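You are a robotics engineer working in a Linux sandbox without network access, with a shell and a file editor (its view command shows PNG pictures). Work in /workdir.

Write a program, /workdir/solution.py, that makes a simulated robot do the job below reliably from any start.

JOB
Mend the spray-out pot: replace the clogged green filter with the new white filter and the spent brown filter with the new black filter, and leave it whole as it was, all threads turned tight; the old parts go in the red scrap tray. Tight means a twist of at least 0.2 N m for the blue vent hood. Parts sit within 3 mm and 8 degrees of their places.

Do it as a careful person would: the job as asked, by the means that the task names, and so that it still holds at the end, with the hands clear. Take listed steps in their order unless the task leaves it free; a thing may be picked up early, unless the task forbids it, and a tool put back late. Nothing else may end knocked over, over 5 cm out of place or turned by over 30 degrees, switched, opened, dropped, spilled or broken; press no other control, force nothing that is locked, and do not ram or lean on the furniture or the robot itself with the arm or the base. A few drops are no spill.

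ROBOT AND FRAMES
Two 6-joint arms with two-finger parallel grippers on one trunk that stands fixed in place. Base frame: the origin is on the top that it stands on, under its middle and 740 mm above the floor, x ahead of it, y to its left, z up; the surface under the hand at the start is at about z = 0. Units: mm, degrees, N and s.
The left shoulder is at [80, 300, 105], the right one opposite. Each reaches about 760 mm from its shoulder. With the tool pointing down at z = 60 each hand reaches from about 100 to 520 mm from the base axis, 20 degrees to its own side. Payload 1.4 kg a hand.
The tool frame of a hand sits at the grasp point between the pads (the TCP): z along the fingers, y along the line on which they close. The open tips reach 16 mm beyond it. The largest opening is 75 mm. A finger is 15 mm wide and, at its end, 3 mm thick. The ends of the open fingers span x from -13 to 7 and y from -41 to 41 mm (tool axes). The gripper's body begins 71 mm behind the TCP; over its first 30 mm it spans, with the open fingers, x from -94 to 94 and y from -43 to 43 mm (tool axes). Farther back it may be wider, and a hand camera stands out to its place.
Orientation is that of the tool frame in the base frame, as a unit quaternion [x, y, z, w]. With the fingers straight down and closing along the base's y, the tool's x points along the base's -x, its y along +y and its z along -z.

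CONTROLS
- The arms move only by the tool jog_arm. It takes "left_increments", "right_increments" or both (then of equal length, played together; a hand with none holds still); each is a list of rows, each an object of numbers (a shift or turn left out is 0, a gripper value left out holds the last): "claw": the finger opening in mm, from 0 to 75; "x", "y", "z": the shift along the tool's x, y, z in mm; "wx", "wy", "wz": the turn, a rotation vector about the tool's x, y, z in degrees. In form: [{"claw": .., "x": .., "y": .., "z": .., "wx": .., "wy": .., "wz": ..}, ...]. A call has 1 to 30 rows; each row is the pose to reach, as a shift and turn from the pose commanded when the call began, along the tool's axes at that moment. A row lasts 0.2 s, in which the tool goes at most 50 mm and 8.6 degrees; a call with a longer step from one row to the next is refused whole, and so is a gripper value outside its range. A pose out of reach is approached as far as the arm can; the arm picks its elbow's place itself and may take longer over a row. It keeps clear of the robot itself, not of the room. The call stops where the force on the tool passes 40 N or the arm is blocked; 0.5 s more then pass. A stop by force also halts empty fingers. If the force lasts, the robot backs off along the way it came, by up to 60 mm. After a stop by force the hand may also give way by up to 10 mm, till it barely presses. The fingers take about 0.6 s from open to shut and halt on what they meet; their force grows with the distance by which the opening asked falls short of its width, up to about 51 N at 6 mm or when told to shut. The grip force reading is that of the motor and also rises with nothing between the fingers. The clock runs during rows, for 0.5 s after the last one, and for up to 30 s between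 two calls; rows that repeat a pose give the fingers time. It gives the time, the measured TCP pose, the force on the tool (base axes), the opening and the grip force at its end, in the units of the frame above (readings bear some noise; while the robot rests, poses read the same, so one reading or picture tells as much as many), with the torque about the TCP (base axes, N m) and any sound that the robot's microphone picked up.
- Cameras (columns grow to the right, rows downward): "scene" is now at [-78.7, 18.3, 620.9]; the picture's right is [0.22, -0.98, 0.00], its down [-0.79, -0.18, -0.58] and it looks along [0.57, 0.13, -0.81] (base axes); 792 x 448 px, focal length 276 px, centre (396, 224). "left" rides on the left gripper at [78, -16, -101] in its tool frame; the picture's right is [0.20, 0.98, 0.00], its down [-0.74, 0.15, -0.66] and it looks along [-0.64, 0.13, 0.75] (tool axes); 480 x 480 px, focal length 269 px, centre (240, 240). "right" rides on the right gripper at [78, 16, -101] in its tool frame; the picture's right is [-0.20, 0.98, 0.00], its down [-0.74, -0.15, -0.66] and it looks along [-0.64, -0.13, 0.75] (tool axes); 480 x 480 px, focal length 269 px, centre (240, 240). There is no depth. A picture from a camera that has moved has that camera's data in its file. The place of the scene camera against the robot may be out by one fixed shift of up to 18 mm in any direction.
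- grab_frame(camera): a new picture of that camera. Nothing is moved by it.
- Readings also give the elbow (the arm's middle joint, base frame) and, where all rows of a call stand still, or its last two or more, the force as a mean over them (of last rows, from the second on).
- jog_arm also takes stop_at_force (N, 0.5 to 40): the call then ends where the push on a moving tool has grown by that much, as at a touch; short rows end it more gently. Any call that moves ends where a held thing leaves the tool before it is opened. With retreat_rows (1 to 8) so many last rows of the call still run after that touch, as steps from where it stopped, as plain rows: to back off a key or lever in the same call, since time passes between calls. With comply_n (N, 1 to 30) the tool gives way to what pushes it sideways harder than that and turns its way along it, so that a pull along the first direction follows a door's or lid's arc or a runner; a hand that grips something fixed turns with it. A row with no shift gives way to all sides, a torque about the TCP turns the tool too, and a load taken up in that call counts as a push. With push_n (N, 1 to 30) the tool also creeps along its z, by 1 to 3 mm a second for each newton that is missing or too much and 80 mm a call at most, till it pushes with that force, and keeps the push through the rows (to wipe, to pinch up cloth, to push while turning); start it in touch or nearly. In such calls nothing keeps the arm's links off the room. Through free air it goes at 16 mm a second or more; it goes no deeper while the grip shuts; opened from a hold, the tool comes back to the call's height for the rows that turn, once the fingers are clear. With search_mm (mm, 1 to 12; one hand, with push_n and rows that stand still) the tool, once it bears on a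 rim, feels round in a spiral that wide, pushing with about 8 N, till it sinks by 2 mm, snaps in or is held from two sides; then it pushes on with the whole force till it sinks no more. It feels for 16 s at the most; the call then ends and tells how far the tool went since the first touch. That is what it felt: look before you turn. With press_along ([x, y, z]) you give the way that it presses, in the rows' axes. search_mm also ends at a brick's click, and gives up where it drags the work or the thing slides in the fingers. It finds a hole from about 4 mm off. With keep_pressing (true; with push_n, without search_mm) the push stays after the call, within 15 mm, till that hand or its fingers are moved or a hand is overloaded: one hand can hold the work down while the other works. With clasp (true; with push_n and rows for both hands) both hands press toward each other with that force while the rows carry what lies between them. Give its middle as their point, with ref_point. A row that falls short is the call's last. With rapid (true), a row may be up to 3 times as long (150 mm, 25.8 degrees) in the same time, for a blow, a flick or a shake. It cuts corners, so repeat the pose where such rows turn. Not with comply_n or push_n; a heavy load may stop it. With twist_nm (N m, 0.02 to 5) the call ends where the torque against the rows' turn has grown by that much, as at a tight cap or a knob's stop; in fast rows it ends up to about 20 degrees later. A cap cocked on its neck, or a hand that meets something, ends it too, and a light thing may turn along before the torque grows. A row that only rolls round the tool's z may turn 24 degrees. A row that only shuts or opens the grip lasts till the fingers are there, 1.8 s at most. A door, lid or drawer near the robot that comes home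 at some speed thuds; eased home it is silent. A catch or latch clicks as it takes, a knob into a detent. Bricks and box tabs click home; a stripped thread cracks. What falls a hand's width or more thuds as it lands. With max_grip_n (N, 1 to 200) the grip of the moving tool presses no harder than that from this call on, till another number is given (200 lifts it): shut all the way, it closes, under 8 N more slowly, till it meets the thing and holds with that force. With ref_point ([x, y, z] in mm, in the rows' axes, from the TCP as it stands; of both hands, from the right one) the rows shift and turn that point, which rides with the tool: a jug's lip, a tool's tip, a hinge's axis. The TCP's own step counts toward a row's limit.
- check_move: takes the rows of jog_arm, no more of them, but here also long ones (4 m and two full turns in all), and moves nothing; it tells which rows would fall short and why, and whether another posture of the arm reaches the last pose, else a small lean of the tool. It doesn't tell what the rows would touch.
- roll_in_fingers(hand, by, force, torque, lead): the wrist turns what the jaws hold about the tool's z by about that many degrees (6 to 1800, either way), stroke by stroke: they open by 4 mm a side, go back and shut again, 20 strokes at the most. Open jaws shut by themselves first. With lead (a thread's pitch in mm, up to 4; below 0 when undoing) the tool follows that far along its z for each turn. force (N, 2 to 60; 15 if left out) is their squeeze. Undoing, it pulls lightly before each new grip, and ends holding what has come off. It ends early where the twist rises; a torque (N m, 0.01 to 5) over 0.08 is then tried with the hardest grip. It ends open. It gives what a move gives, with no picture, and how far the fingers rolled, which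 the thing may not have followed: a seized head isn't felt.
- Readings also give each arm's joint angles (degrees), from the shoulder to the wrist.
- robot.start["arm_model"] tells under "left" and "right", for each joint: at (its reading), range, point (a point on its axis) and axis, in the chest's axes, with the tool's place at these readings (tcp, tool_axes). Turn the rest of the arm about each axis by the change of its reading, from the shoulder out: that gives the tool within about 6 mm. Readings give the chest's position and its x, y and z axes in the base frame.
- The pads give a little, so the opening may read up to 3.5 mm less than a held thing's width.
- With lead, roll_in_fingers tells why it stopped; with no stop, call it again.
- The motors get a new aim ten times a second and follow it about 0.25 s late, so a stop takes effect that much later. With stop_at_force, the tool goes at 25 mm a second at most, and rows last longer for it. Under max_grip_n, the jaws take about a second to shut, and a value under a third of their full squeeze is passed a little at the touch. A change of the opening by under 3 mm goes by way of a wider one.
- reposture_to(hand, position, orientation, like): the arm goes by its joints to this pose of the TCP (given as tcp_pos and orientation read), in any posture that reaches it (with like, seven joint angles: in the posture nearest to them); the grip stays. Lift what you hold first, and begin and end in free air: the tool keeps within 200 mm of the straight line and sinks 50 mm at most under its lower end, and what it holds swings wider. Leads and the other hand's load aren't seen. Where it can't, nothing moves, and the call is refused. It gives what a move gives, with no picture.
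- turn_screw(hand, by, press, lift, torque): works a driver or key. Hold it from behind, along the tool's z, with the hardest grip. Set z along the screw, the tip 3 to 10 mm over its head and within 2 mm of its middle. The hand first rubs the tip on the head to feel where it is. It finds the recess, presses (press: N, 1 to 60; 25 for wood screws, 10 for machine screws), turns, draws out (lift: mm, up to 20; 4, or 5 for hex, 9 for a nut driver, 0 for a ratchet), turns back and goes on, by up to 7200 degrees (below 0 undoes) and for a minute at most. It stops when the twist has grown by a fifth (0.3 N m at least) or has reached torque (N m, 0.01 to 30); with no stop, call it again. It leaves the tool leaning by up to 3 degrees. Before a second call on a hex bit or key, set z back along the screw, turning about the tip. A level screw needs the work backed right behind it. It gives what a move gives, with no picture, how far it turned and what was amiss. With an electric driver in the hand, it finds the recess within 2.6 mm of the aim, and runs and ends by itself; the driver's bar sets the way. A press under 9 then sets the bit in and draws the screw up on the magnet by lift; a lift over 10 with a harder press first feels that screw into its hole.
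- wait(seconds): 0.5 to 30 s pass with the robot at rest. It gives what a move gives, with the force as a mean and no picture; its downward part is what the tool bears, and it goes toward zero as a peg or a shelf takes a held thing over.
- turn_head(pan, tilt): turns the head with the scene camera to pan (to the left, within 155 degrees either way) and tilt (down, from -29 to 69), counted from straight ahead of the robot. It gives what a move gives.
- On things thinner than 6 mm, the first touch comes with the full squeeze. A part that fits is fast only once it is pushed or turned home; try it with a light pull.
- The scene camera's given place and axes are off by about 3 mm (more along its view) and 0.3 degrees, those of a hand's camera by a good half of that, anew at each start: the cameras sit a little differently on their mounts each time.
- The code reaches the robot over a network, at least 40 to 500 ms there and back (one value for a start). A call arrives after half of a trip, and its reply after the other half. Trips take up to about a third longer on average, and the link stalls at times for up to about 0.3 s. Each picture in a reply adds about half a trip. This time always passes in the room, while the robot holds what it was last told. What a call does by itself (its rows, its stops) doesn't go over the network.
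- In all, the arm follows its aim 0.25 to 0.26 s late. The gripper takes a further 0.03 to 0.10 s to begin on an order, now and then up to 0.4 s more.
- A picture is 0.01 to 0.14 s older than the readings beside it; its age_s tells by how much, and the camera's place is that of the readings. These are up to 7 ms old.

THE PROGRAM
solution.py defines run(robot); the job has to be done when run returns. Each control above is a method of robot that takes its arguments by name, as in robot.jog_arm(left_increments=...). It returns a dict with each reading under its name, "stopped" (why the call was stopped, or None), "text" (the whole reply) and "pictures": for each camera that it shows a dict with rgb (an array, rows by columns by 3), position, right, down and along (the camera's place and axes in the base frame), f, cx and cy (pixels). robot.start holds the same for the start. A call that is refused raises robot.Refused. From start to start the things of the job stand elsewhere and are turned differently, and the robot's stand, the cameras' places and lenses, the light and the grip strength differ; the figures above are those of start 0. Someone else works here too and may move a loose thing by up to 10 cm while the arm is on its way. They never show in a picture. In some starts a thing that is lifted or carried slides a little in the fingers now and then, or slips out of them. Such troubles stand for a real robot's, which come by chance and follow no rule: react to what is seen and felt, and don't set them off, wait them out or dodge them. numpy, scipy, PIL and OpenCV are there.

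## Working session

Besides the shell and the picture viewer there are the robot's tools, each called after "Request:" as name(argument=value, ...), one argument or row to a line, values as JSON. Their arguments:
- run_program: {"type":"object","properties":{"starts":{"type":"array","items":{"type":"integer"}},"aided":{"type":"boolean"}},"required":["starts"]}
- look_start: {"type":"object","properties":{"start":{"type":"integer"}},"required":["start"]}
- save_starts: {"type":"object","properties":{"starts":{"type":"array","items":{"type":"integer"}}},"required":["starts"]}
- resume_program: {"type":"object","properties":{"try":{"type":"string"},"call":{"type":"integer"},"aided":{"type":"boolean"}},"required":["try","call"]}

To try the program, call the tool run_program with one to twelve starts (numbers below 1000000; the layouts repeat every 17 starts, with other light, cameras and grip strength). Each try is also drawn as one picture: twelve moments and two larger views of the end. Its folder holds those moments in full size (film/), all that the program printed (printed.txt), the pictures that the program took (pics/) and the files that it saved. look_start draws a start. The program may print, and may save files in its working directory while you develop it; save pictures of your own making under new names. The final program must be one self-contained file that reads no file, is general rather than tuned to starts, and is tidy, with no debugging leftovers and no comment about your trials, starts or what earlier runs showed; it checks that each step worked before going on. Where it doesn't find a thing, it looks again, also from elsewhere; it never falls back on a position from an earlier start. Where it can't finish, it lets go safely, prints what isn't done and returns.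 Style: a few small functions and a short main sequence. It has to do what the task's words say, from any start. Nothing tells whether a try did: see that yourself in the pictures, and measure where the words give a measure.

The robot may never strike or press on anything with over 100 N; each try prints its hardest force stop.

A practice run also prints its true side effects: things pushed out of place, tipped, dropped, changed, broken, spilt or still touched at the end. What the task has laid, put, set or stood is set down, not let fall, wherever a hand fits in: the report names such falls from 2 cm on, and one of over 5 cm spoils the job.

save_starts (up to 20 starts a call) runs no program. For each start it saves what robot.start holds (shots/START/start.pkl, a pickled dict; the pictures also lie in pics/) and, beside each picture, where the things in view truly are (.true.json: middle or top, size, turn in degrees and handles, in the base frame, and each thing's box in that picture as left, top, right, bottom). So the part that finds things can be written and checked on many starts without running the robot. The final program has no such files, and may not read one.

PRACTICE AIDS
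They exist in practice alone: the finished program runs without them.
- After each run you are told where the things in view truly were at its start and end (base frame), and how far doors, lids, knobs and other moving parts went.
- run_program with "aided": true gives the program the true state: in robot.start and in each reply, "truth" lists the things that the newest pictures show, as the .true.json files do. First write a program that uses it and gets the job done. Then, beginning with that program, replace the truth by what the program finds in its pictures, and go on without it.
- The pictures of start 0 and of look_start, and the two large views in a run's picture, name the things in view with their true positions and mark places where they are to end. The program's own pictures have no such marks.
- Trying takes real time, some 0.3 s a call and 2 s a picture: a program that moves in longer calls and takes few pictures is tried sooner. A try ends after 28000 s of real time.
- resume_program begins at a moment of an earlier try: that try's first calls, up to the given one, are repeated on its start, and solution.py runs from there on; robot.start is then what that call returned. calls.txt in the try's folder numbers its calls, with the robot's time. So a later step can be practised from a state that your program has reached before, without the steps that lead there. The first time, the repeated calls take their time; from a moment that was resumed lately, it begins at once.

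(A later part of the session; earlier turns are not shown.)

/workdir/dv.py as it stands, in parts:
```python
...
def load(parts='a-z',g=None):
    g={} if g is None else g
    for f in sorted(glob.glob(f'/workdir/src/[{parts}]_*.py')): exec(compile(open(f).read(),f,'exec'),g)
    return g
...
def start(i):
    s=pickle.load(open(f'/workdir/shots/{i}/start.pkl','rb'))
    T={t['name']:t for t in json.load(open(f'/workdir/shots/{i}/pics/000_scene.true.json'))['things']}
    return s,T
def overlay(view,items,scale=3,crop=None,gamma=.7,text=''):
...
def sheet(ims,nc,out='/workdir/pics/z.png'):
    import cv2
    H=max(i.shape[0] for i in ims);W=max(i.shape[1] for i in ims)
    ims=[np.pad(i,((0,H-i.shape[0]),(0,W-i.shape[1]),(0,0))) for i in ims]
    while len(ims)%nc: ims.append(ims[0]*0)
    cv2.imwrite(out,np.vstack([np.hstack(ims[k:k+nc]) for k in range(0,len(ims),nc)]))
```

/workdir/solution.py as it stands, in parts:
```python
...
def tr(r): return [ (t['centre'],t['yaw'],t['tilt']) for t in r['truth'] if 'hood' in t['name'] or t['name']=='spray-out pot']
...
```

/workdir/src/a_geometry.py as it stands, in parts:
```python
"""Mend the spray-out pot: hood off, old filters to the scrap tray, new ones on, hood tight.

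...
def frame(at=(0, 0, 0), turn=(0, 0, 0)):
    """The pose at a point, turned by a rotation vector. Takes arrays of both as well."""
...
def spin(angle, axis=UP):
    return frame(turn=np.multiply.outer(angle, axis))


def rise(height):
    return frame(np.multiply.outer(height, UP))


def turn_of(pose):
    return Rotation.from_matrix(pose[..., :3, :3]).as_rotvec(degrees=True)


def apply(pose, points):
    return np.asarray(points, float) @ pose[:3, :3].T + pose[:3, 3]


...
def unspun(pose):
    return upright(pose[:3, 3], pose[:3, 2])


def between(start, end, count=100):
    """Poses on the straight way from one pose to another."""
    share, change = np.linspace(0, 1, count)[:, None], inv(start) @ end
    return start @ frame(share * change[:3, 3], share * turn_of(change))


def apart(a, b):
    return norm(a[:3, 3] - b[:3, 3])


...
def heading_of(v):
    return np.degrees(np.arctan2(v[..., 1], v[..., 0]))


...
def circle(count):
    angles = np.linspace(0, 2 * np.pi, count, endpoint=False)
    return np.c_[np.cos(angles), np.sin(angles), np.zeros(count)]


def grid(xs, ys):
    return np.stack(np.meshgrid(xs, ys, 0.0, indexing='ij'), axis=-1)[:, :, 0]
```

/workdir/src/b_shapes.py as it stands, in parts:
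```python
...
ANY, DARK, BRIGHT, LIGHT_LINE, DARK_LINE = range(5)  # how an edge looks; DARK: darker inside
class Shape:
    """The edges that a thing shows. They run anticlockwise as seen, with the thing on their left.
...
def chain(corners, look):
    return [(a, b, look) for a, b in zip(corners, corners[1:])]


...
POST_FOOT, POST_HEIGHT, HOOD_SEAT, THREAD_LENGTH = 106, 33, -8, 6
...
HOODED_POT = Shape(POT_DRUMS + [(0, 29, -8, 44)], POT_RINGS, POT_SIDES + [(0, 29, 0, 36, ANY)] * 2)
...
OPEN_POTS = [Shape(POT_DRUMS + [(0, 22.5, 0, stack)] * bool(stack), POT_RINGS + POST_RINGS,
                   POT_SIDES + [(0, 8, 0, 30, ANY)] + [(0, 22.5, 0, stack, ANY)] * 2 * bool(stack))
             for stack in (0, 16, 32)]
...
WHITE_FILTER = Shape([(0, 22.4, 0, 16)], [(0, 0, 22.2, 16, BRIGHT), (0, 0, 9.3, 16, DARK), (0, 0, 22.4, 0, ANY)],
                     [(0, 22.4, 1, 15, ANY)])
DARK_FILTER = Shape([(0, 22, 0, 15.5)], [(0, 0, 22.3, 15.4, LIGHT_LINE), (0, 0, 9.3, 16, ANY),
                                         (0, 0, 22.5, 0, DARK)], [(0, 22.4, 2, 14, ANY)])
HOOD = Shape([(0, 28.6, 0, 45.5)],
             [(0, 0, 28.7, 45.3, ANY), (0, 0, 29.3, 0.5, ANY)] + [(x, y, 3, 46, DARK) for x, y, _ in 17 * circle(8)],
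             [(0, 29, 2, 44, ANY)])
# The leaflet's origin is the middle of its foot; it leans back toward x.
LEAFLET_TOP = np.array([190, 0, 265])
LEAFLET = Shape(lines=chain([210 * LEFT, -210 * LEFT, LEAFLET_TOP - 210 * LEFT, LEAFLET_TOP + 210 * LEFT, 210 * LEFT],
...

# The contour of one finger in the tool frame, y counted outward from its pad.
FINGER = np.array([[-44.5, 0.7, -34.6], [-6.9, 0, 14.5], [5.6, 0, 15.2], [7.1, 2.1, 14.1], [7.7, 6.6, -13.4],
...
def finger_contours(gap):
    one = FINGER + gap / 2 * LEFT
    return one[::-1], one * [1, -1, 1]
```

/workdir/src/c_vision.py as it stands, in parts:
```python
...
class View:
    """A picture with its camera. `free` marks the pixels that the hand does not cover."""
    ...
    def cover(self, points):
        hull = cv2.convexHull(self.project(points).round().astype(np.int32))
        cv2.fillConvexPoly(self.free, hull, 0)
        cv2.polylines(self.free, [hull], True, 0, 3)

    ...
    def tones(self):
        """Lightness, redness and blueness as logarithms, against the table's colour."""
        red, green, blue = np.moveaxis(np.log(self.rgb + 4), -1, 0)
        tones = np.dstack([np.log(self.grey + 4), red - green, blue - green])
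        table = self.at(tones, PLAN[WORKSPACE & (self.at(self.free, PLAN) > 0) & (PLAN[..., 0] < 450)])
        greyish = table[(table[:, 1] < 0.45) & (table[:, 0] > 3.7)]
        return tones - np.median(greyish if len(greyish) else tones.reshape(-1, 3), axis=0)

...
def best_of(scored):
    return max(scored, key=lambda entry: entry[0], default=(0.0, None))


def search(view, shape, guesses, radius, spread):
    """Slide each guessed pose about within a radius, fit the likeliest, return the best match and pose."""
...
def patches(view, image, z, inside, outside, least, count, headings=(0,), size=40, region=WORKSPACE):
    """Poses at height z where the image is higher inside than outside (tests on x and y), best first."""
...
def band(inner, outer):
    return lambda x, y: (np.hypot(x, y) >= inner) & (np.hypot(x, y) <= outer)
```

```bash
cd /workdir; python - <<'E'
s=open('src/b_shapes.py').read()
a=s.index("LEAFLET_TOP = "); b=s.index("# The contour of one finger")
s=s[:a]+"""LEAFLET_TOP, LEAFLET_SIDE = np.array([151, 0, 263]), 213 * LEFT
LEAFLET = Shape(lines=chain([LEAFLET_SIDE, -LEAFLET_SIDE, LEAFLET_TOP - LEAFLET_SIDE, LEAFLET_TOP + LEAFLET_SIDE,
                             LEAFLET_SIDE], BRIGHT))

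"""+s[b:]
open('src/b_shapes.py','w').write(s)
E
cat > src/d_things.py <<'E'
# ---------------------------------------------------------------- things

def balls(centres, radius):
    """Rows of x, y, z and radius: the room that something takes up."""
    centres = np.reshape(centres, (-1, 3))
    return np.c_[centres, np.broadcast_to(radius, len(centres))]


class Thing:
    """Something on the table; pose is where it was last seen."""
    pose = None

    def room(self):
        return np.empty((0, 4)) if self.pose is None else balls(apply(self.pose, self.bulk[:, :3]), self.bulk[:, 3])

    def see(self, view, radius):
        """Look for it within a radius of its last place, then anywhere in the view."""
        match, pose = (0, None) if self.pose is None else self.near(view, self.pose, radius)
        if match < self.sure:
            match, pose = best_of([(match, pose), *self.anywhere(view)])
        if match >= self.likely:
            self.pose = pose
        return match >= self.likely


class Leaflet(Thing):
    name, likely, sure = 'leaflet', 0.35, 0.6
    bulk = balls(grid(np.linspace(0, 1, 11), np.linspace(-1, 1, 15)) @ [LEAFLET_TOP, LEAFLET_SIDE, UP], 15)

    def near(self, view, pose, radius):
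        return fit(view, LEAFLET, pose, (10, radius, 8, 0.3, 0.5, 3), (12, 8, 6, 4, 3, 2))

    def anywhere(self, view):
        feet = patches(view, view.tones[..., 0].clip(-0.2, 0.5), 0, lambda x, y: (abs(x - 7) < 6) & (abs(y) < 213),
                       lambda x, y: (abs(x + 7) < 6) & (abs(y) < 213), 0.05, 5, range(-66, 67, 3), 220, True)
        return [self.near(view, foot @ frame(slide * LEFT), 30) for foot in feet for slide in (-50, -25, 0, 25, 50)]


class Tray(Thing):
    name = 'scrap tray'
    bulk = balls(np.concatenate([np.linspace(a, b, 14, endpoint=False) for a, b, _ in chain(
        [(82, 67, 14), (-82, 67, 14), (-82, -67, 14), (82, -67, 14), (82, 67, 14)], ANY)]), 8)

    def see(self, view, radius):
        found = patches(view, view.tones[..., 1] > 0.5, 18, lambda x, y: (abs(x) < 84) & (abs(y) < 69),
                        lambda x, y: abs(np.maximum(abs(x) - 85, abs(y) - 70) - 10) < 8, 0.5, 1, range(0, 180, 6), 140)
        if found:
            self.pose = rise(-18) @ found[0]
        return bool(found)


class Pot(Thing):
    """parts lists what sits on it, from the bottom up."""
    name, likely, sure, spread = 'pot', 0.4, 0.48, (6, 6, 6, 3, 3, 10)
    bulk = np.r_[balls(36 * circle(12) + [-17, 0, -21], 13), balls(56 * circle(12) + [-17, 0, -100], 11),
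                 balls([(-17, 0, -55)], 48), balls([(0, 0, 8), (0, 0, 24), (-44, 0, -3), (-50, 0, 1)], 9),
                 balls(np.linspace((-60, 0, 5), (-105, 0, 12), 6), 5), balls([(-112, 0, 24), (-120, 0, 32)], 14)]

    def __init__(self, parts):
        self.parts = parts

    def seat(self, part):
        """Where a part sits, or will sit when it is put on next."""
        below = self.parts.index(part) if part in self.parts else len(self.parts)
        return self.pose @ rise(HOOD_SEAT if part.shape is HOOD else part.height * below)

    def near(self, view, pose, radius, turns=(-15, 0, 15)):
        hooded = any(part.shape is HOOD for part in self.parts)
        return search(view, HOODED_POT if hooded else OPEN_POTS[len(self.parts)], pose @ spin(turns), radius, self.spread)

    def anywhere(self, view):
        lids = patches(view, -view.tones[..., 0].clip(-0.8, 0), 80, band(0, 45), band(70, 80), 0.3, 6, size=80)
        return [self.near(view, lid @ spin(turn) @ frame((17, 0, 26)), 30, (-20, 0, 20))
                for lid in lids for turn in range(0, 360, 60)]


class Filter(Thing):
    radius, height, grip_height, squeeze, opening = 22.5, 16, 7, 15, 64
    likely, sure, spread = 0.35, 0.5, (5, 5, 5, 8, 8, 1)
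    variants = np.r_[[np.eye(4)], frame(8 * UP) @ frame(turn=18 * circle(6)) @ frame(-8 * UP)]
    bulk = balls(15 * circle(8) + 8 * UP, 9)

    def __init__(self, colour):
        self.colour, self.name = colour, colour + ' filter'
        self.shape = WHITE_FILTER if colour == 'white' else DARK_FILTER

    def tones_at(self, view, pose):
        return np.median(view.at(view.tones, apply(pose, 15.5 * circle(24) + self.height * UP)), axis=0)

    def near(self, view, pose, radius):
        return search(view, self.shape, pose @ self.variants, radius, self.spread)

    def anywhere(self, view):
        light = view.tones[..., 0]
        if self.colour == 'white':
            tops = patches(view, light, 19, band(11, 19), lambda x, y: band(0, 7)(x, y) | band(26, 28)(x, y), 0.1, 8)
        else:
            tops = patches(view, -light.clip(-0.8, 0), 19, band(11, 19), band(27, 36), 0.2, 8)
        return [self.near(view, top @ rise(-self.height), 5) for top in tops]


class Hood(Thing):
    name, shape = 'hood', HOOD
    radius, height, grip_height, squeeze, opening = 29, 46, 28, 35, 75
    likely, sure, spread = 0.45, 0.55, (5, 5, 5, 4, 4, 10)
    variants = spin(np.arange(0, 45, 9))
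    bulk = balls([17 * circle(8) + z * UP for z in (12, 34)], 13)

    def near(self, view, pose, radius):
        return search(view, HOOD, pose @ self.variants, radius, self.spread)

    def anywhere(self, view):
        blue = (view.tones[..., 2] - view.tones[..., 1]).clip(0, 1)
        return [self.near(view, top @ rise(-self.height), 12)
                for top in patches(view, blue, self.height, band(0, 28), band(33, 40), 0.15, 4)]


E
cat > t_scene.py <<'E'
from dv import *
load('a-d',globals())
for i in map(int,sys.argv[1:]):
    s,T=start(i); v=View(s['pictures']['scene']); o=f'{i:2d}'
    def two(L): return sorted(L,key=lambda e:-e[0])
    t0=time.time(); tr=T['red scrap tray']; t=Tray(); 
    if t.see(v,30): p=t.pose; o+=f" tray {p[:2,3]-tr['centre'][:2]} {(heading_of(p[:,0])-tr['yaw']+90)%180-90:.0f}"
    o+=' %.1fs'%(time.time()-t0); t0=time.time()
    lf=T['spray-out pot leaflet']; m,p=best_of(Leaflet().anywhere(v))
    o+=f" leaf {m:.2f} {apply(p,[96,0,0])-np.r_[lf['centre'][:2],0]} {(heading_of(p[:,0])-lf['yaw']-90):.0f}"
    o+=' %.1fs'%(time.time()-t0); t0=time.time()
    h=T['blue vent hood']; L=two(Pot([Hood()]).anywhere(v))
    m,p=L[0]; o+=f" pot {m:.2f} {apply(p,[0,0,15])-h['centre']} {(heading_of(p[:,0])-T['spray-out pot']['yaw']+180)%360-180:.0f} next {[round(a,2) for a,q in L if apart(p,q)>8][:1]}"
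    print(o,'%.1fs'%(time.time()-t0))
    for n in ('white','black'):
        c=T.get(n+' filter',{}).get('centre',[0,0,0]); F=Filter(n); t0=time.time()
        print('     ',n,' | '.join(f"{m:.2f} {np.round(apply(p,[0,0,8])-c).astype(int)} {np.round(100*F.tones_at(v,p)).astype(int)}" for m,p in two(F.anywhere(v))[:3]),'%.1fs'%(time.time()-t0))
E
export OMP_NUM_THREADS=1 OPENBLAS_NUM_THREADS=1; (python t_scene.py 0 1 2 3 4 5 6 7 8 > o1.txt 2>&1 &  python t_scene.py 9 10 11 12 13 14 15 16 > o2.txt 2>&1; wait); cat o1.txt o2.txt
```

```text
 0 tray [  0.5 -13.5] 3 3.5s leaf 0.95 [ 1.6 -8.1  9.3] 1 7.0s pot 0.72 [-3.3 -8.4  8.3] -5 next [0.68] 20.2s
      white 0.76 [ 0 -2  0] [24  1  3] | 0.30 [ 202 -266    4] [30  1  1] | 0.27 [  68 -961    3] [0 3 3] 1.2s
      black 0.51 [ 2 -3 -3] [-89   2   5] | 0.31 [ 188 -319   -2] [-46  -1   0] | 0.27 [ 22 321   0] [-97  27 -35] 1.3s
 1 tray [4. 8.] -1 4.0s leaf 0.90 [ 9.6 12.   6.7] -0 8.3s pot 0.68 [4.2 9.2 5.4] -7 next [0.66] 18.3s
      white 0.85 [10 15  1] [50 -1  4] | 0.36 [  50 -210    3] [16  2 -1] | 0.33 [157 -68   5] [21  2 -1] 1.1s
      black 0.62 [ 6 15  6] [-117    6    4] | 0.32 [  43 -909    7] [-105    4    2] | 0.30 [ 134 -326    6] [-33   2  -1] 1.2s
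 2 tray [ -4.  -11.5] -2 3.6s leaf 0.87 [  0.2 -11.2   3.5] 0 6.9s pot 0.65 [-3.5 -9.4  6.5] 1 next [0.61] 17.0s
      white 0.79 [ -2 -11   1] [-9  4 -2] | 0.28 [  56 -334    2] [ 5  2 -3] | 0.27 [198 -85   1] [-35   6  -5] 1.3s
      black 0.26 [ 149 -272   -4] [-36   0  -1] | 0.23 [239 -99  -7] [-57  -1   9] | 0.21 [ 227 -238   -3] [-88  -2   8] 1.1s
 3 tray [  1.5 -13.5] -1 3.8s leaf 0.83 [  7.1 -11.4   5.7] -0 6.9s pot 0.67 [ 0.7 -9.5  7.4] -1 next [0.66] 19.8s
      white 0.85 [ 5 -4 -1] [37  1  3] | 0.28 [ 169 -663   -4] [-20   3  -2] | 0.26 [ 141 -876   -5] [-30   2   3] 1.5s
      black 0.53 [ 4 -9  3] [-84  -1   7] | 0.31 [ 150 -209    7] [-54  -1   1] | 0.26 [ 223 -230    5] [-101   -4   10] 1.4s
 4 tray [ 3.5 -8. ] 2 3.8s leaf 0.90 [ 4.6 -4.8 14.8] -1 7.6s pot 0.67 [ 2.2 -3.9  5.6] -5 next [0.65] 19.9s
      white 0.84 [ 3 -1  3] [53 -2  5] | 0.27 [ 177 -552    5] [-7  4  2] | 0.26 [196  42   3] [ 7 -1  1] 1.4s
      black 0.53 [9 6 3] [-90   1   5] | 0.30 [ 265 -399    7] [-48   0  -1] | 0.22 [ 267 -563    7] [-117   -2    9] 1.3s
 5 tray [ 3.5 -5. ] 0 3.6s leaf 0.89 [ 9.  -5.3  3.8] 0 7.4s pot 0.57 [-3.5 -3.1  2.8] 2 next [0.52] 18.2s
      white 0.85 [ 3 -4  2] [50 -1  4] | 0.34 [260 -33   3] [ 2 -1  0] | 0.25 [ -48 -380    2] [24  2  5] 1.3s
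      black 0.49 [ 5 -4  4] [-96   1   6] | 0.28 [ 141 -306    5] [-29   0   0] | 0.26 [ 145 -350    7] [-7  0  0] 1.5s
 6 tray [ 4. -5.] 0 3.8s leaf 0.92 [ 6.  -2.5  7.9] -0 7.2s pot 0.65 [ 1.7 -3.2  5.9] -3 next [0.63] 17.6s
      white 0.77 [4 0 0] [42 -2  5] | 0.36 [ 115 -392   -1] [-44  81  -6] | 0.32 [ 290 -175   -1] [-8  1 -4] 1.4s
      black 0.54 [ 3 -2  4] [-107    0    8] | 0.30 [128 -52   5] [-60   3  -1] | 0.27 [202 -65   6] [-106   -1   10] 1.4s
 7 tray [-7.  1.] -1 3.9s leaf 0.95 [ 1.4 -0.1  1.5] -1 7.5s pot 0.71 [-4.4  0.   4.6] 1 next [0.69] 19.0s
      white 0.84 [ 1  6 -6] [42  2  3] | 0.31 [ 242 -307    0] [ 3  1 -3] | 0.23 [-151   27   -2] [24 -2  7] 1.5s
      black 0.52 [-4  1  4] [-87   1   6] | 0.32 [ 128 -222    5] [-32   1  -1] | 0.31 [ 124 -267    7] [-42   1  -3] 1.5s
 8 tray [ 1.5 -9.5] -3 3.7s leaf 0.79 [ 5.5 -7.8  5.4] 0 6.7s pot 0.70 [-0.7 -7.2  5.2] -8 next [0.66] 15.8s
      white 0.70 [ 3 -5  2] [-6  5 -2] | 0.28 [152 -27   5] [-69   1   6] | 0.27 [-143 -332    3] [-1 -1  0] 1.4s
      black 0.56 [ 4 -3 -2] [-83   1   6] | 0.27 [ 281 -308    0] [-41   1  -1] | 0.25 [ 97 387  -7] [-33  19 -21] 1.5s
 9 tray [ 7.5 -4.5] 2 3.8s leaf 0.94 [12.2 -1.9  1.7] 1 6.4s pot 0.66 [ 5.7 -2.8  3.9] -5 next [0.64] 16.9s
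      white 0.79 [11  1 -5] [52  0  4] | 0.32 [ 211 -349    0] [34  1  1] | 0.25 [ -90 -227   -2] [-16 -46  47] 1.4s
      black 0.55 [ 7 -1 -3] [-80   2   6] | 0.26 [ 299 -260    0] [-41   2  -1] | 0.26 [119 353  -2] [-97  31 -41] 1.4s
10 tray [-6. -4.] 2 4.0s leaf 0.90 [-1.  -2.   2.7] 1 7.7s pot 0.72 [-6.1 -2.5  3.7] -3 next [0.7] 20.2s
      white 0.87 [-7 -2  0] [49  1  3] | 0.28 [ 267 -192    5] [30  2  0] | 0.23 [ 187 -160    2] [ 6 -1  0] 1.0s
      black 0.54 [-4 -1 -2] [-84  -3   8] | 0.27 [  41 -139   -3] [-111   -1    3] | 0.21 [ 172 -207   -1] [-81 -29  37] 1.2s
11 tray [ 4. -1.] 0 4.1s leaf 0.88 [8.  0.7 6.3] -1 6.5s pot 0.66 [4.  2.6 6.7] 3 next [0.62] 17.7s
      white 0.74 [8 5 1] [51 -1  4] | 0.32 [ 203 -499    4] [-52  -4  10] | 0.27 [-107  404    2] [-26  17 -16] 1.2s
      black 0.51 [ 8  8 -6] [-87   0   8] | 0.27 [ 283 -364   -4] [-52   0   1] | 0.25 [ 354 -390   -6] [-94  -4  11] 1.3s
12 tray [ 19. -10.] 3 3.8s leaf 0.80 [18.9 -6.2  9.1] 0 6.6s pot 0.68 [ 0.8 -7.4  7.4] -48 next [0.68] 20.4s
      white 0.76 [23  3 -8] [48 -1  4] | 0.35 [   4 -400   -7] [-20 -44  46] | 0.34 [ 276 -581   -6] [-35   3   0] 1.4s
      black 0.50 [14 -4  3] [-84   0   7] | 0.36 [ 352 -196    6] [-54   1  -2] | 0.27 [ 427 -213    6] [-100   -1    9] 1.5s
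13 tray [  5.  -10.5] 2 4.7s leaf 0.87 [11.6 -7.   5.6] -0 7.2s pot 0.69 [ 5.8 -8.9  5.3] -5 next [0.69] 17.9s
      white 0.68 [12 -3  1] [-8  4  0] | 0.38 [130  37   1] [-74   0   7] | 0.29 [-280 -122    2] [-8  1 -1] 1.4s
      black 0.52 [ 8 -5  1] [-82   2   6] | 0.32 [ 309 -171    5] [-35   1  -2] | 0.31 [431 -52   6] [-46  -9  17] 1.3s
14 tray [-1.  0.] -3 3.8s leaf 0.83 [0.3 6.2 9.2] -0 7.4s pot 0.71 [-4.1  4.8  6.5] -6 next [0.65] 17.8s
      white 0.74 [ 2 12  0] [31  4 -2] | 0.35 [  50 -295    4] [12  3 -2] | 0.32 [ 112 -313    6] [ 9  1 -4] 1.5s
      black 0.33 [548 221  14] [-52   6  -3] | 0.32 [506  91  14] [-36   1  -2] | 0.23 [588 228  13] [-65   0  14] 1.2s
15 tray [4.5 6.5] -1 3.6s leaf 0.90 [10.2  7.6  4.2] 0 7.3s pot 0.74 [4.7 5.6 6.4] 4 next [0.69] 18.7s
      white 0.86 [5 7 1] [46  0  3] | 0.31 [328  15   5] [33  2  0] | 0.27 [ 238 -343    3] [18  1  0] 1.4s
      black 0.52 [7 9 3] [-84   1   6] | 0.31 [  96 -248    6] [-48   1  -2] | 0.29 [ -92 -239    5] [-106   -2    3] 1.4s
16 tray [-5.5 -6.5] 3 4.1s leaf 0.93 [-0.3 -4.6  5.1] -0 7.5s pot 0.75 [-4.3 -4.5  5.3] 0 next [0.7] 17.3s
      white 0.88 [-1 -2 -5] [58 -2  4] | 0.37 [297 116  -3] [23 -1 -2] | 0.30 [ 342 -456   -6] [-18   0  -1] 1.3s
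      black 0.57 [-3 -1 -1] [-87   0   7] | 0.39 [369  16  -1] [-81  -1   5] | 0.34 [303 -14   1] [-67  -1   2] 1.3s
```

```bash
cd /workdir; cat > src/e_arms.py <<'E'
# ---------------------------------------------------------------- arms

# For each joint: the step from the joint before it, its axis, and the range that is used.
JOINTS = [((0, 0, 0), UP, -140, 140), ((20, 0, 0), LEFT, -50, 118), ((0, 0, 264.1), LEFT, 30, 175),
          ((-59.9, 0, 245), LEFT, -88, 88), ((0, 0, 73.7), AHEAD, -88, 88), ((0, 0, 0), UP, -118, 118)]
WRIST_TO_TOOL = np.array([44, 0, 166.6])
GRIP_POINT = np.array([1.5, 0, 13])  # between the very tips, as the filters are flat
CAMERA = np.array([78, 16, -98])


class Arm:
    def __init__(self, robot, side):
        self.robot, self.side, self.sign = robot, side, 1 if side == 'right' else -1
        self.base = np.array([60, -300 * self.sign, 105])
        self.part, self.held, self.parked = None, None, False  # held: the part's pose in the tool frame
        self.read(robot.start)
        fingers = Shape(lines=[line for contour in finger_contours(self.gap) for line in chain(contour, DARK)])
        _, seen = fit(View(robot.start['pictures'][side]), fingers, self.pose, (2, 2, 2, 0.01, 0.01, 0.01),
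                      (8, 6, 4, 3, 2, 1.5))
        self.camera_shift = (inv(seen) @ self.pose)[:3, 3]

    def read(self, reply):
        turn = Rotation.from_quat(reply[self.side + '_orientation']).as_rotvec(degrees=True)
        self.pose, self.gap = frame(reply[self.side + '_tcp_pos'], turn), reply[self.side + '_finger_gap']
        self.reply = reply

    def view(self):
        picture = self.robot.grab_frame(camera=self.side)['pictures'][self.side]
        view = View(picture, self.pose[:3, :3] @ self.camera_shift)
        for contour in finger_contours(self.gap):
            view.cover(apply(self.pose, contour))
        view.cover(apply(self.pose, grid([-60, -10], [-55, 55]).reshape(-1, 3) - 55 * UP))
        return view

    def joints(self, tools):
        """The joint angles for an array of tool poses."""
        wrist = tools[:, :3, 3] - tools[:, :3, :3] @ WRIST_TO_TOOL - self.base
        swing = heading_of(wrist)
        pitch, yaw, roll = Rotation.from_matrix((spin(-swing) @ tools)[:, :3, :3]).as_euler('YXZ').T
        out, up = norm(wrist[:, :2], axis=1) - 20 - 73.7 * np.sin(pitch), wrist[:, 2] - 73.7 * np.cos(pitch)
        bend = np.arccos(np.clip((out ** 2 + up ** 2 - 264.1 ** 2 - 252.2 ** 2) / (2 * 264.1 * 252.2), -1, 1))
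        shoulder = np.arctan2(out, up) - np.arctan2(252.2 * np.sin(bend), 264.1 + 252.2 * np.cos(bend))
        elbow = bend + np.arctan2(59.9, 245)
        return np.c_[swing, np.degrees([shoulder, elbow, pitch % (2 * np.pi) - shoulder - elbow, yaw, roll]).T]

    def links(self, joints):
        """The poses of the links, and last of the tool, for an array of joint angles."""
        poses = [frame(self.base)]
        for (step, axis, _, _), angles in zip(JOINTS, joints.T):
            poses.append(poses[-1] @ frame(step, np.outer(angles, axis)))
        return poses[1:] + [poses[-1] @ frame(WRIST_TO_TOOL)]

    def room(self, joints, gap, extra=np.empty((0, 4))):
        """Balls round the arm, for an array of joint angles; extra ones may be given in the tool frame."""
        _, upper, fore, _, _, _, tool = self.links(joints)
        finger = np.array([(4, 2, 12, 3), (-4, 2, 12, 3), (-4, 5, -8, 10), (-20, 12, -42, 22)]) + [0, gap / 2, 0, 0]
        hand = balls([CAMERA * [1, self.sign, 1], (35, 0, -100), (-43, 0, -100), (-44, 0, -165)], [24, 28, 52, 42])
        pieces = [(upper, balls(np.linspace(0, 264, 6)[:, None] * UP, 42)),
                  (fore, balls(np.linspace((-60, 0, 60), (-60, 0, 245), 4), 38)),
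                  (tool, np.r_[hand, finger, finger * [1, -1, 1, 1], extra])]
        return np.hstack([np.dstack([local[:, :3] @ link[:, :3, :3].swapaxes(1, 2) + link[:, None, :3, 3],
                                     np.tile(local[:, 3], (len(joints), 1))]) for link, local in pieces])

    def send(self, poses, claws, **options):
        """One row for each pose. They are taken from the measured pose, which cancels the arm's sag."""
        steps = inv(self.pose) @ poses
        rows = [dict(zip(('x', 'y', 'z', 'wx', 'wy', 'wz'), row)) for row in np.c_[steps[:, :3, 3], turn_of(steps)].tolist()]
        if claws is not None:
            rows = [dict(row, claw=float(claws)) for row in rows]
        self.read(self.robot.jog_arm(**{self.side + '_increments': rows}, **options))
        self.parked = False

    def follow(self, path, pace=30, turn_pace=6, claw=None, **options):
        """Go along a dense path of poses, so many mm and degrees a row. Returns why it stopped, if so."""
        moves = inv(path[:-1]) @ path[1:]
        effort = np.cumsum(np.maximum(norm(moves[:, :3, 3], axis=1) / pace, norm(turn_of(moves), axis=1) / turn_pace))
        marks = np.linspace(0, effort[-1], int(effort[-1]) + 2)[1:]
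        rows = path[1:][np.searchsorted(effort, marks)]
        for batch in np.array_split(rows, len(rows) // 30 + 1):
            self.send(batch, claw, **options)
            if self.reply['stopped']:
                return self.reply['stopped']

    def move(self, goal, pace=12, **options):
        return self.follow(between(self.pose, goal), pace, **options)

    def set_fingers(self, gap, **options):
        self.send(np.array([self.pose] * 2), gap, **options)


E
cat > src/f_plan.py <<'E'
# ---------------------------------------------------------------- planning

HEAD_POLE = balls(np.linspace((-20, 0, 0), (-60, 0, 500), 12), [58] + [35] * 11)
LEANS, HEADINGS, STROKE = (12, 16, 20, 24, 28, 32, 36), np.arange(-105, 106, 15), 90
TOO_TIGHT = 6


def hold(part, lean):
    """The pose that a part is meant to have in the tool frame."""
    return frame(GRIP_POINT) @ inv(frame(part.grip_height * UP, (180 - lean) * LEFT))


def tool_for(place, heading, held):
    """The tool pose, facing a heading, that goes with a held part being at a place."""
    return unspun(place) @ spin(heading) @ inv(held)


def tightness(arm, joints, gap, obstacles, load=np.empty((0, 4))):
    """For each set of joint angles, how near the arm comes to things and to its limits: 0 is roomy."""
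    room = arm.room(joints, gap, load)
    upper_arm, others = room[:, :6], room[:, 6:]
    centres, radii = others[..., :3], others[0, :, 3]
    clear = (cdist(centres.reshape(-1, 3), obstacles[:, :3]) - obstacles[:, 3]).min(axis=1).reshape(len(joints), -1)
    own = norm(centres[:, 4:, None] - upper_arm[:, None, :, :3], axis=-1).min(axis=2) - upper_arm[0, 0, 3]
    clear[:, 4:] = np.minimum(clear[:, 4:], own)
    clear = np.minimum(clear, centres[..., 2] + np.where(radii < 20, 20, -12))
    limits = np.array([joint[2:] for joint in JOINTS]).T
    margins = np.c_[(clear - radii) / np.clip(radii, 6, 22), (joints - limits[0] - 2) / 6, (limits[1] - 2 - joints) / 6]
    return ((1 - margins).clip(0) ** 2).sum(axis=1) + TOO_TIGHT * (margins[:, -12:].min(axis=1) < 0)


def approach_costs(arm, part, place, held, obstacles, heights):
    """Headings round the one that faces a place, and what each costs at the tightest of some heights."""
    headings = heading_of(place[:3, 3] - arm.base) + HEADINGS
    tools = rise(heights)[:, None] @ tool_for(place, headings, held)
    costs = tightness(arm, arm.joints(tools.reshape(-1, 4, 4)), part.opening, obstacles)
    return headings, costs.reshape(len(heights), -1).max(axis=0) + (HEADINGS / 120) ** 2


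def postures(arm, swings, reaches=(170, 230, 300, 370), heights=(190, 240, 290), leans=(25, 42)):
    """Joint angles with the hand held high."""
    tools = [frame(arm.base * [1, 1, 0]) @ spin(swing) @ frame((reach, 0, z), (180 - lean) * LEFT)
             for swing, reach, z, lean in product(swings, reaches, heights, leans)]
    return arm.joints(np.array(tools))


def route(arm, goal, obstacles):
    """A dense path of tool poses to a goal: straight in the joints, or by way of a high posture."""
    start, end = arm.joints(np.array([arm.pose, goal]))
    high = postures(arm, [start[0], end[0]]).reshape(2, -1, 6)
    plans = [[start, end]] + [[start, *way, end] for a, b in zip(*high) for way in ([a], [b], [a, b])]

    def sampled(plan, count):
        lengths = np.cumsum([0, *norm(np.diff(plan, axis=0) * [1, 1, 1, 0.5, 0.5, 0.3], axis=1)])
        return np.array([np.interp(np.linspace(0, lengths[-1], count), lengths, q) for q in np.transpose(plan)]).T, lengths[-1]

    load = balls(apply(arm.held, arm.part.bulk[:, :3]), arm.part.bulk[:, 3]) if arm.part else np.empty((0, 4))
    scores = []
    for joints, length in (sampled(plan, 40) for plan in plans):
        costs = tightness(arm, joints, arm.gap, obstacles, load)
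        scores.append(length * (0.1 + costs.mean()) + 30 * costs.max())
    return arm.links(sampled(plans[np.argmin(scores)], 400)[0])[-1]


E
cat > t_plan.py <<'E'
from dv import *
load('a-f',globals())
class R: pass
def world(i):
    s,T=start(i); r=R(); r.start=s
    arms={h:Arm(r,h) for h in ('left','right')}
    W={}
    def tp(n,dz,yaw=0): t=T[n]; return frame(np.array(t['centre'])+dz*UP,(t['yaw']+yaw)*UP)
    hood=Hood(); hood.pose=tp('blue vent hood',-23)
    pot=Pot([]); pot.pose=frame(hood.pose[:3,3]+8*UP,T['spray-out pot']['yaw']*UP)
    leaf=Leaflet(); leaf.pose=tp('spray-out pot leaflet',-133,90)@frame((-96,0,0))
    tray=Tray(); tray.pose=tp('red scrap tray',-11)
    F={}
    for n in ('white','black'):
        F[n]=Filter(n); F[n].pose=tp(n+' filter',-8) if n+' filter' in T else frame((250,380,0))
    return arms,hood,pot,leaf,tray,F
if __name__=='__main__':
  for i in range(17):
    arms,hood,pot,leaf,tray,F=world(i); o=f'{i:2d}'
    for h,a in arms.items():
        q=a.joints(a.pose[None]); 
        if i==0: print(q,a.reply[h+'_joint angles'],apart(a.links(q)[-1][0],a.pose))
    def obs(a,*skip):
        b=arms['left' if a.side=='right' else 'right']
        return np.vstack([HEAD_POLE,b.room(postures(b,[0],[200],[210],[25]),75)[0]]+[t.room() for t in (pot,leaf,tray,*F.values()) if t not in skip])
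    res=[]
    for a in arms.values():
        for lean in LEANS:
            hs,c=approach_costs(a,hood,hood.pose,hold(hood,lean),obs(a),[0,8])
            _,c2=approach_costs(a,hood,hood.pose,hold(hood,lean),obs(a),[0,25,55])
            w=ndimage.maximum_filter1d(c,7,mode='constant',cval=99)+c2
            res.append((w.min()+((lean-20)/20)**2,a.side,lean,HEADINGS[w.argmin()]))
    o+=' hood %.1f %s %d %d'%min(res)
    for n,f,z,src,dst in (('green',Filter('green'),0,pot.pose,tray.pose@frame((33,0,4))),('white',F['white'],0,F['white'].pose,pot.pose),('black',F['black'],0,F['black'].pose,pot.pose@rise(16))):
        res=[]
        for a in arms.values():
            for lean in LEANS:
                _,c=approach_costs(a,f,src,hold(f,lean),obs(a,f),[0,25,55]); _,d=approach_costs(a,f,dst,hold(f,lean),obs(a,f),[0,25,55])
                res.append((c.min()+d.min()+((lean-20)/20)**2,a.side,lean,HEADINGS[c.argmin()],c.min(),HEADINGS[d.argmin()],d.min()))
        o+=f' | {n} '+'%.1f %s %d (%d %.1f, %d %.1f)'%min(res)
    print(o)
E
time python t_plan.py
```

```text
[[-0.2 24.7 75.3 79.6  0.3 -0.5]] [0.3, 24.7, 0.0, 75.4, 79.6, 89.7, 0.4] 0.01619694222653154
[[ 0.2 24.8 72.8 82.1 -0.3  0.3]] [0.2, 24.9, 0.0, 72.7, 82.1, 89.7, 0.3] 0.016196942226511656
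 0 hood 0.1 left 20 0 | green 0.1 right 20 (0 0.0, 15 0.1) | white 0.0 left 20 (0 0.0, 0 0.0) | black 0.0 left 20 (0 0.0, 0 0.0)
 1 hood 0.1 left 20 0 | green 0.0 right 20 (15 0.0, 15 0.0) | white 0.0 left 20 (0 0.0, 0 0.0) | black 0.0 left 20 (0 0.0, 0 0.0)
 2 hood 0.1 left 20 0 | green 0.0 right 20 (0 0.0, 15 0.0) | white 0.0 left 20 (0 0.0, 15 0.0) | black 0.0 left 20 (15 0.0, 0 0.0)
 3 hood 0.1 left 20 0 | green 0.2 right 20 (0 0.0, 45 0.2) | white 0.0 left 20 (0 0.0, 0 0.0) | black 0.0 left 20 (0 0.0, 0 0.0)
 4 hood 0.1 right 20 0 | green 0.1 right 20 (0 0.0, -30 0.1) | white 0.0 left 20 (0 0.0, 0 0.0) | black 0.1 left 24 (15 0.0, 0 0.0)
 5 hood 0.1 right 20 0 | green 0.1 right 20 (0 0.0, -30 0.1) | white 0.0 right 20 (0 0.0, 0 0.0) | black 0.4 left 32 (0 0.0, 0 0.0)
 6 hood 0.1 right 20 0 | green 0.0 right 20 (0 0.0, 0 0.0) | white 0.0 left 20 (0 0.0, 0 0.0) | black 0.0 left 24 (0 0.0, 0 0.0)
 7 hood 0.1 left 20 0 | green 0.1 right 20 (0 0.0, 30 0.1) | white 0.0 left 20 (0 0.0, 0 0.0) | black 0.0 left 20 (0 0.0, 0 0.0)
 8 hood 0.1 left 20 0 | green 0.1 right 20 (0 0.0, -30 0.1) | white 0.0 left 20 (0 0.0, 0 0.0) | black 0.1 left 20 (30 0.1, 0 0.0)
 9 hood 0.1 left 20 0 | green 0.1 right 20 (0 0.0, 30 0.1) | white 0.0 left 20 (0 0.0, -15 0.0) | black 0.1 left 20 (45 0.1, 0 0.0)
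10 hood 0.1 left 20 0 | green 0.0 right 20 (0 0.0, -15 0.0) | white 0.0 right 24 (0 0.0, 0 0.0) | black 0.3 left 24 (-30 0.2, 0 0.0)
11 hood 0.1 left 20 0 | green 0.1 right 20 (0 0.0, -30 0.1) | white 0.0 left 20 (0 0.0, 0 0.0) | black 0.2 right 28 (15 0.0, 0 0.0)
12 hood 0.1 right 20 0 | green 0.2 right 20 (15 0.0, -30 0.1) | white 0.0 left 20 (0 0.0, -15 0.0) | black 0.0 right 20 (0 0.0, 0 0.0)
13 hood 0.1 left 20 0 | green 0.1 right 20 (15 0.0, 30 0.1) | white 0.0 left 20 (15 0.0, 0 0.0) | black 0.6 right 32 (30 0.3, 0 0.0)
14 hood 0.1 left 20 0 | green 0.2 right 20 (15 0.0, 45 0.1) | white 0.0 left 20 (0 0.0, 0 0.0) | black 0.0 left 20 (15 0.0, 0 0.0)
15 hood 0.1 left 20 0 | green 0.0 right 20 (0 0.0, -15 0.0) | white 0.2 right 16 (-15 0.1, 0 0.0) | black 0.0 left 20 (0 0.0, 0 0.0)
16 hood 0.1 right 20 0 | green 0.0 right 20 (0 0.0, -15 0.0) | white 0.0 right 20 (0 0.0, 0 0.0) | black 0.1 right 24 (0 0.0, 0 0.0)
real	0m15.730s
user	0m15.550s
sys	0m0.268s
```

```bash
cd /workdir; cat > src/d_things.py <<'E'
# ---------------------------------------------------------------- things

def balls(centres, radius):
    """Rows of x, y, z and radius: the room that something takes up."""
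    centres = np.reshape(centres, (-1, 3))
    return np.c_[centres, np.broadcast_to(radius, len(centres))]


class Thing:
    """Something on the table; pose is where it was last seen."""
    pose = None

    def room(self, pose):
        return balls(apply(pose, self.bulk[:, :3]), self.bulk[:, 3])

    def see(self, view, radius):
        """Look for it within a radius of its last place, then anywhere in the view."""
        match, pose = (0, None) if self.pose is None else self.near(view, self.pose, radius)
        if match < self.sure:
            match, pose = best_of([(match, pose), *self.anywhere(view)])
        if match >= self.likely:
            self.pose = pose
        return match >= self.likely


class Leaflet(Thing):
    name, likely, sure = 'leaflet', 0.5, 0.6
    bulk = balls(grid(np.linspace(0, 1, 11), np.linspace(-1, 1, 15)) @ [LEAFLET_TOP, LEAFLET_SIDE, UP], 15)

    def near(self, view, pose, radius):
        return fit(view, LEAFLET, pose, (10, radius, 8, 0.3, 0.5, 3), (12, 8, 6, 4, 3, 2))

    def anywhere(self, view):
        feet = patches(view, view.tones[..., 0].clip(-0.2, 0.5), 0, lambda x, y: (abs(x - 7) < 6) & (abs(y) < 213),
                       lambda x, y: (abs(x + 7) < 6) & (abs(y) < 213), 0.05, 5, range(-66, 67, 3), 220, True)
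        return [self.near(view, foot @ frame(slide * LEFT), 30) for foot in feet for slide in (-50, -25, 0, 25, 50)]


class Filter(Thing):
    radius, height, grip_height, squeeze, opening = 22.5, 16, 7, 15, 64
    likely, sure, spread = 0.4, 0.45, (5, 5, 5, 8, 8, 1)
    variants = np.r_[[np.eye(4)], rise(8) @ frame(turn=18 * circle(6)) @ rise(-8)]
    bulk = balls(15 * circle(8) + 8 * UP, 9)

    def __init__(self, colour):
        self.colour, self.name = colour, colour + ' filter'
        self.shape = WHITE_FILTER if colour == 'white' else DARK_FILTER

    def tones_at(self, view, pose):
        return np.median(view.at(view.tones, apply(pose, 15.5 * circle(24) + self.height * UP)), axis=0)

    def colour_at(self, view, pose):
        light, red, blue = self.tones_at(view, pose)
        if blue > -0.2:
            return 'white' if light > -0.5 else 'black'
        return 'brown' if red > 0.25 else 'green'

    def near(self, view, pose, radius):
        match, pose = search(view, self.shape, pose @ self.variants, radius, self.spread)
        return (match, pose) if match and self.colour_at(view, pose) == self.colour else (0, None)

    def anywhere(self, view):
        light = view.tones[..., 0]
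        if self.colour == 'white':
            tops = patches(view, light, 19, band(11, 19), lambda x, y: band(0, 7)(x, y) | band(26, 28)(x, y), 0.1, 10)
        else:
            tops = patches(view, -light.clip(-1.2, 0), 19, band(11, 19), band(27, 36), 0.1, 20)
        return [self.near(view, top @ rise(-self.height), 5) for top in tops]


class Hood(Thing):
    name, shape = 'hood', HOOD
    radius, height, grip_height, squeeze, opening = 29, 46, 28, 35, 75
    likely, sure, spread = 0.45, 0.55, (5, 5, 5, 4, 4, 10)
    variants = spin(np.arange(0, 45, 9))
    bulk = balls([17 * circle(8) + z * UP for z in (12, 34)], 13)

    def near(self, view, pose, radius):
        return search(view, HOOD, pose @ self.variants, radius, self.spread)

    def anywhere(self, view):
        blue = (view.tones[..., 2] - view.tones[..., 1]).clip(0, 1)
        return [self.near(view, top @ rise(-self.height), 12) for z in (0, POST_FOOT + HOOD_SEAT)
                for top in patches(view, blue, z + self.height, band(0, 28), band(33, 40), 0.15, 3)]


class Pot(Thing):
    """parts lists what sits on it, from the bottom up."""
    name, likely, sure, spread = 'pot', 0.4, 0.42, (6, 6, 6, 3, 3, 10)
    bulk = np.r_[balls(36 * circle(12) + [-17, 0, -21], 13), balls(56 * circle(12) + [-17, 0, -100], 11),
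                 balls([(-17, 0, -55)], 48), balls([(0, 0, 8), (0, 0, 24), (-44, 0, -3), (-50, 0, 1)], 9),
                 balls(np.linspace((-60, 0, 5), (-105, 0, 12), 6), 5), balls([(-112, 0, 24), (-120, 0, 32)], 14)]

    def __init__(self, filters, hood):
        self.parts, self.hood = [*filters, hood], hood

    def seat(self, part):
        """Where a part comes to lie when it is put on."""
        below = self.parts.index(part) if part in self.parts else len(self.parts)
        return self.pose @ rise(HOOD_SEAT + THREAD_LENGTH if part is self.hood else part.height * below)

    def holds(self, part):
        return part in self.parts

    def see(self, view, radius):
        if self.hood in self.parts:
            return self.see_by_hood(view, radius)
        found = super().see(view, radius)
        for part in self.parts:
            part.pose = self.seat(part)
        return found

    def see_by_hood(self, view, radius):
        if not self.hood.see(view, radius):
            return False
        starts = unspun(self.hood.pose) @ rise(-HOOD_SEAT - THREAD_LENGTH / 2) @ spin(np.arange(0, 360, 20))
        match, self.pose = best_of(fit(view, HOODED_POT, start, (0.3, 0.3, 3, 1, 1, 10)) for start in starts)
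        return match >= self.likely

    def near(self, view, pose, radius, turns=(-15, 0, 15)):
        return search(view, OPEN_POTS[len(self.parts)], pose @ spin(turns), radius, self.spread)

    def anywhere(self, view):
        lids = patches(view, -view.tones[..., 0].clip(-0.8, 0), 80, band(0, 45), band(70, 80), 0.3, 4, size=80)
        return [self.near(view, lid @ spin(turn) @ frame((17, 0, 26)), 25, (-20, 0, 20))
                for lid in lids for turn in range(0, 360, 60)]


class Tray(Thing):
    name = 'scrap tray'
    bulk = balls(np.concatenate([np.linspace(a, b, 14, endpoint=False) for a, b, _ in chain(
        [(82, 67, 14), (-82, 67, 14), (-82, -67, 14), (82, -67, 14), (82, 67, 14)], ANY)]), 8)

    def seat(self, part):
        return self.slot

    def holds(self, part):
        return (abs(apply(inv(self.pose), part.pose[:3, 3])) < [70, 55, 25]).all()

    def see(self, view, radius):
        """Find it by its colour, and the emptier half of it."""
        red = ((view.tones[..., 1] > 0.5) & (view.tones[..., 2] > -0.25)).astype(np.float32)
        found = patches(view, red, 18, lambda x, y: (abs(x) < 84) & (abs(y) < 69),
                        lambda x, y: abs(np.maximum(abs(x) - 85, abs(y) - 70) - 10) < 8, 0.45, 1, range(0, 180, 6), 140)
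        if found:
            self.pose = rise(-18) @ found[0]
            taken, floor = (1 - red) * view.free, np.r_[12 * circle(12), 24 * circle(24)] + 10 * UP
            self.slot = min(self.pose @ frame([(-36, 0, 4), (36, 0, 4)]),
                            key=lambda slot: view.at(taken, apply(slot, floor)).sum())
        return bool(found)


class Spot(Thing):
    """A bare patch of table, clear of the other things and handy for both arms."""
    name = 'free spot'

    def __init__(self, view, things):
        light, red, blue = np.moveaxis(view.tones, -1, 0)
        bare = (ndimage.gaussian_gradient_magnitude(light, 1) < 0.035) & (light > -0.8) & (np.hypot(red, blue) < 0.2)
        clear = CELL * ndimage.distance_transform_edt(view.at(bare * view.free, PLAN) * (PLAN[..., 0] > 30))
        scores = 4 * clear.clip(0, 60) - 0.15 * norm(abs(PLAN) - [60, -300, 0], axis=-1).clip(380)
        for thing in things:
            scores += norm(PLAN - thing.pose[:3, 3] * [1, 1, 0], axis=-1).clip(0, 150)
        self.pose = frame(PLAN.reshape(-1, 3)[scores.argmax()])

    def seat(self, part):
        return self.pose

    def holds(self, part):
        return part.pose[2, 3] < 30

    def see(self, view, radius):
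        return True


E
cat > t_spot.py <<'E'
from t_plan import *
ims=[]
for i in range(17):
    arms,hood,pot,leaf,tray,F=world(i); s,T=start(i); v=View(s['pictures']['scene'])
    sp=Spot(v,[pot,*F.values()]); print(i,sp.pose[:2,3])
    light, red, blue = np.moveaxis(v.tones, -1, 0)
    v.free=v.free*((ndimage.gaussian_gradient_magnitude(light, 1) < 0.035) & (light > -0.8) & (np.hypot(red, blue) < 0.2))
    ims.append(overlay(v,[(HOOD,sp.pose)],1,(140,100,640,448),gamma=1,text=str(i)))
sheet(ims,4)
E
sed -i 's/pot=Pot(\[\]);/pot=Pot([],hood);/; s/t.room() for t/t.room(t.pose) for t/' t_plan.py; python t_spot.py
```

```text
0 [90. 65.]
1 [ 90.  -77.5]
2 [282.5   5. ]
3 [90. 75.]
4 [95.  77.5]
5 [  90. -100.]
6 [115.  -5.]
7 [ 90.  -77.5]
8 [90. 75.]
9 [90. 95.]
10 [ 90.  -77.5]
11 [90.  92.5]
12 [330.   12.5]
13 [92.5 77.5]
14 [ 92.5 -77.5]
15 [90.  97.5]
16 [ 90.  -77.5]
```

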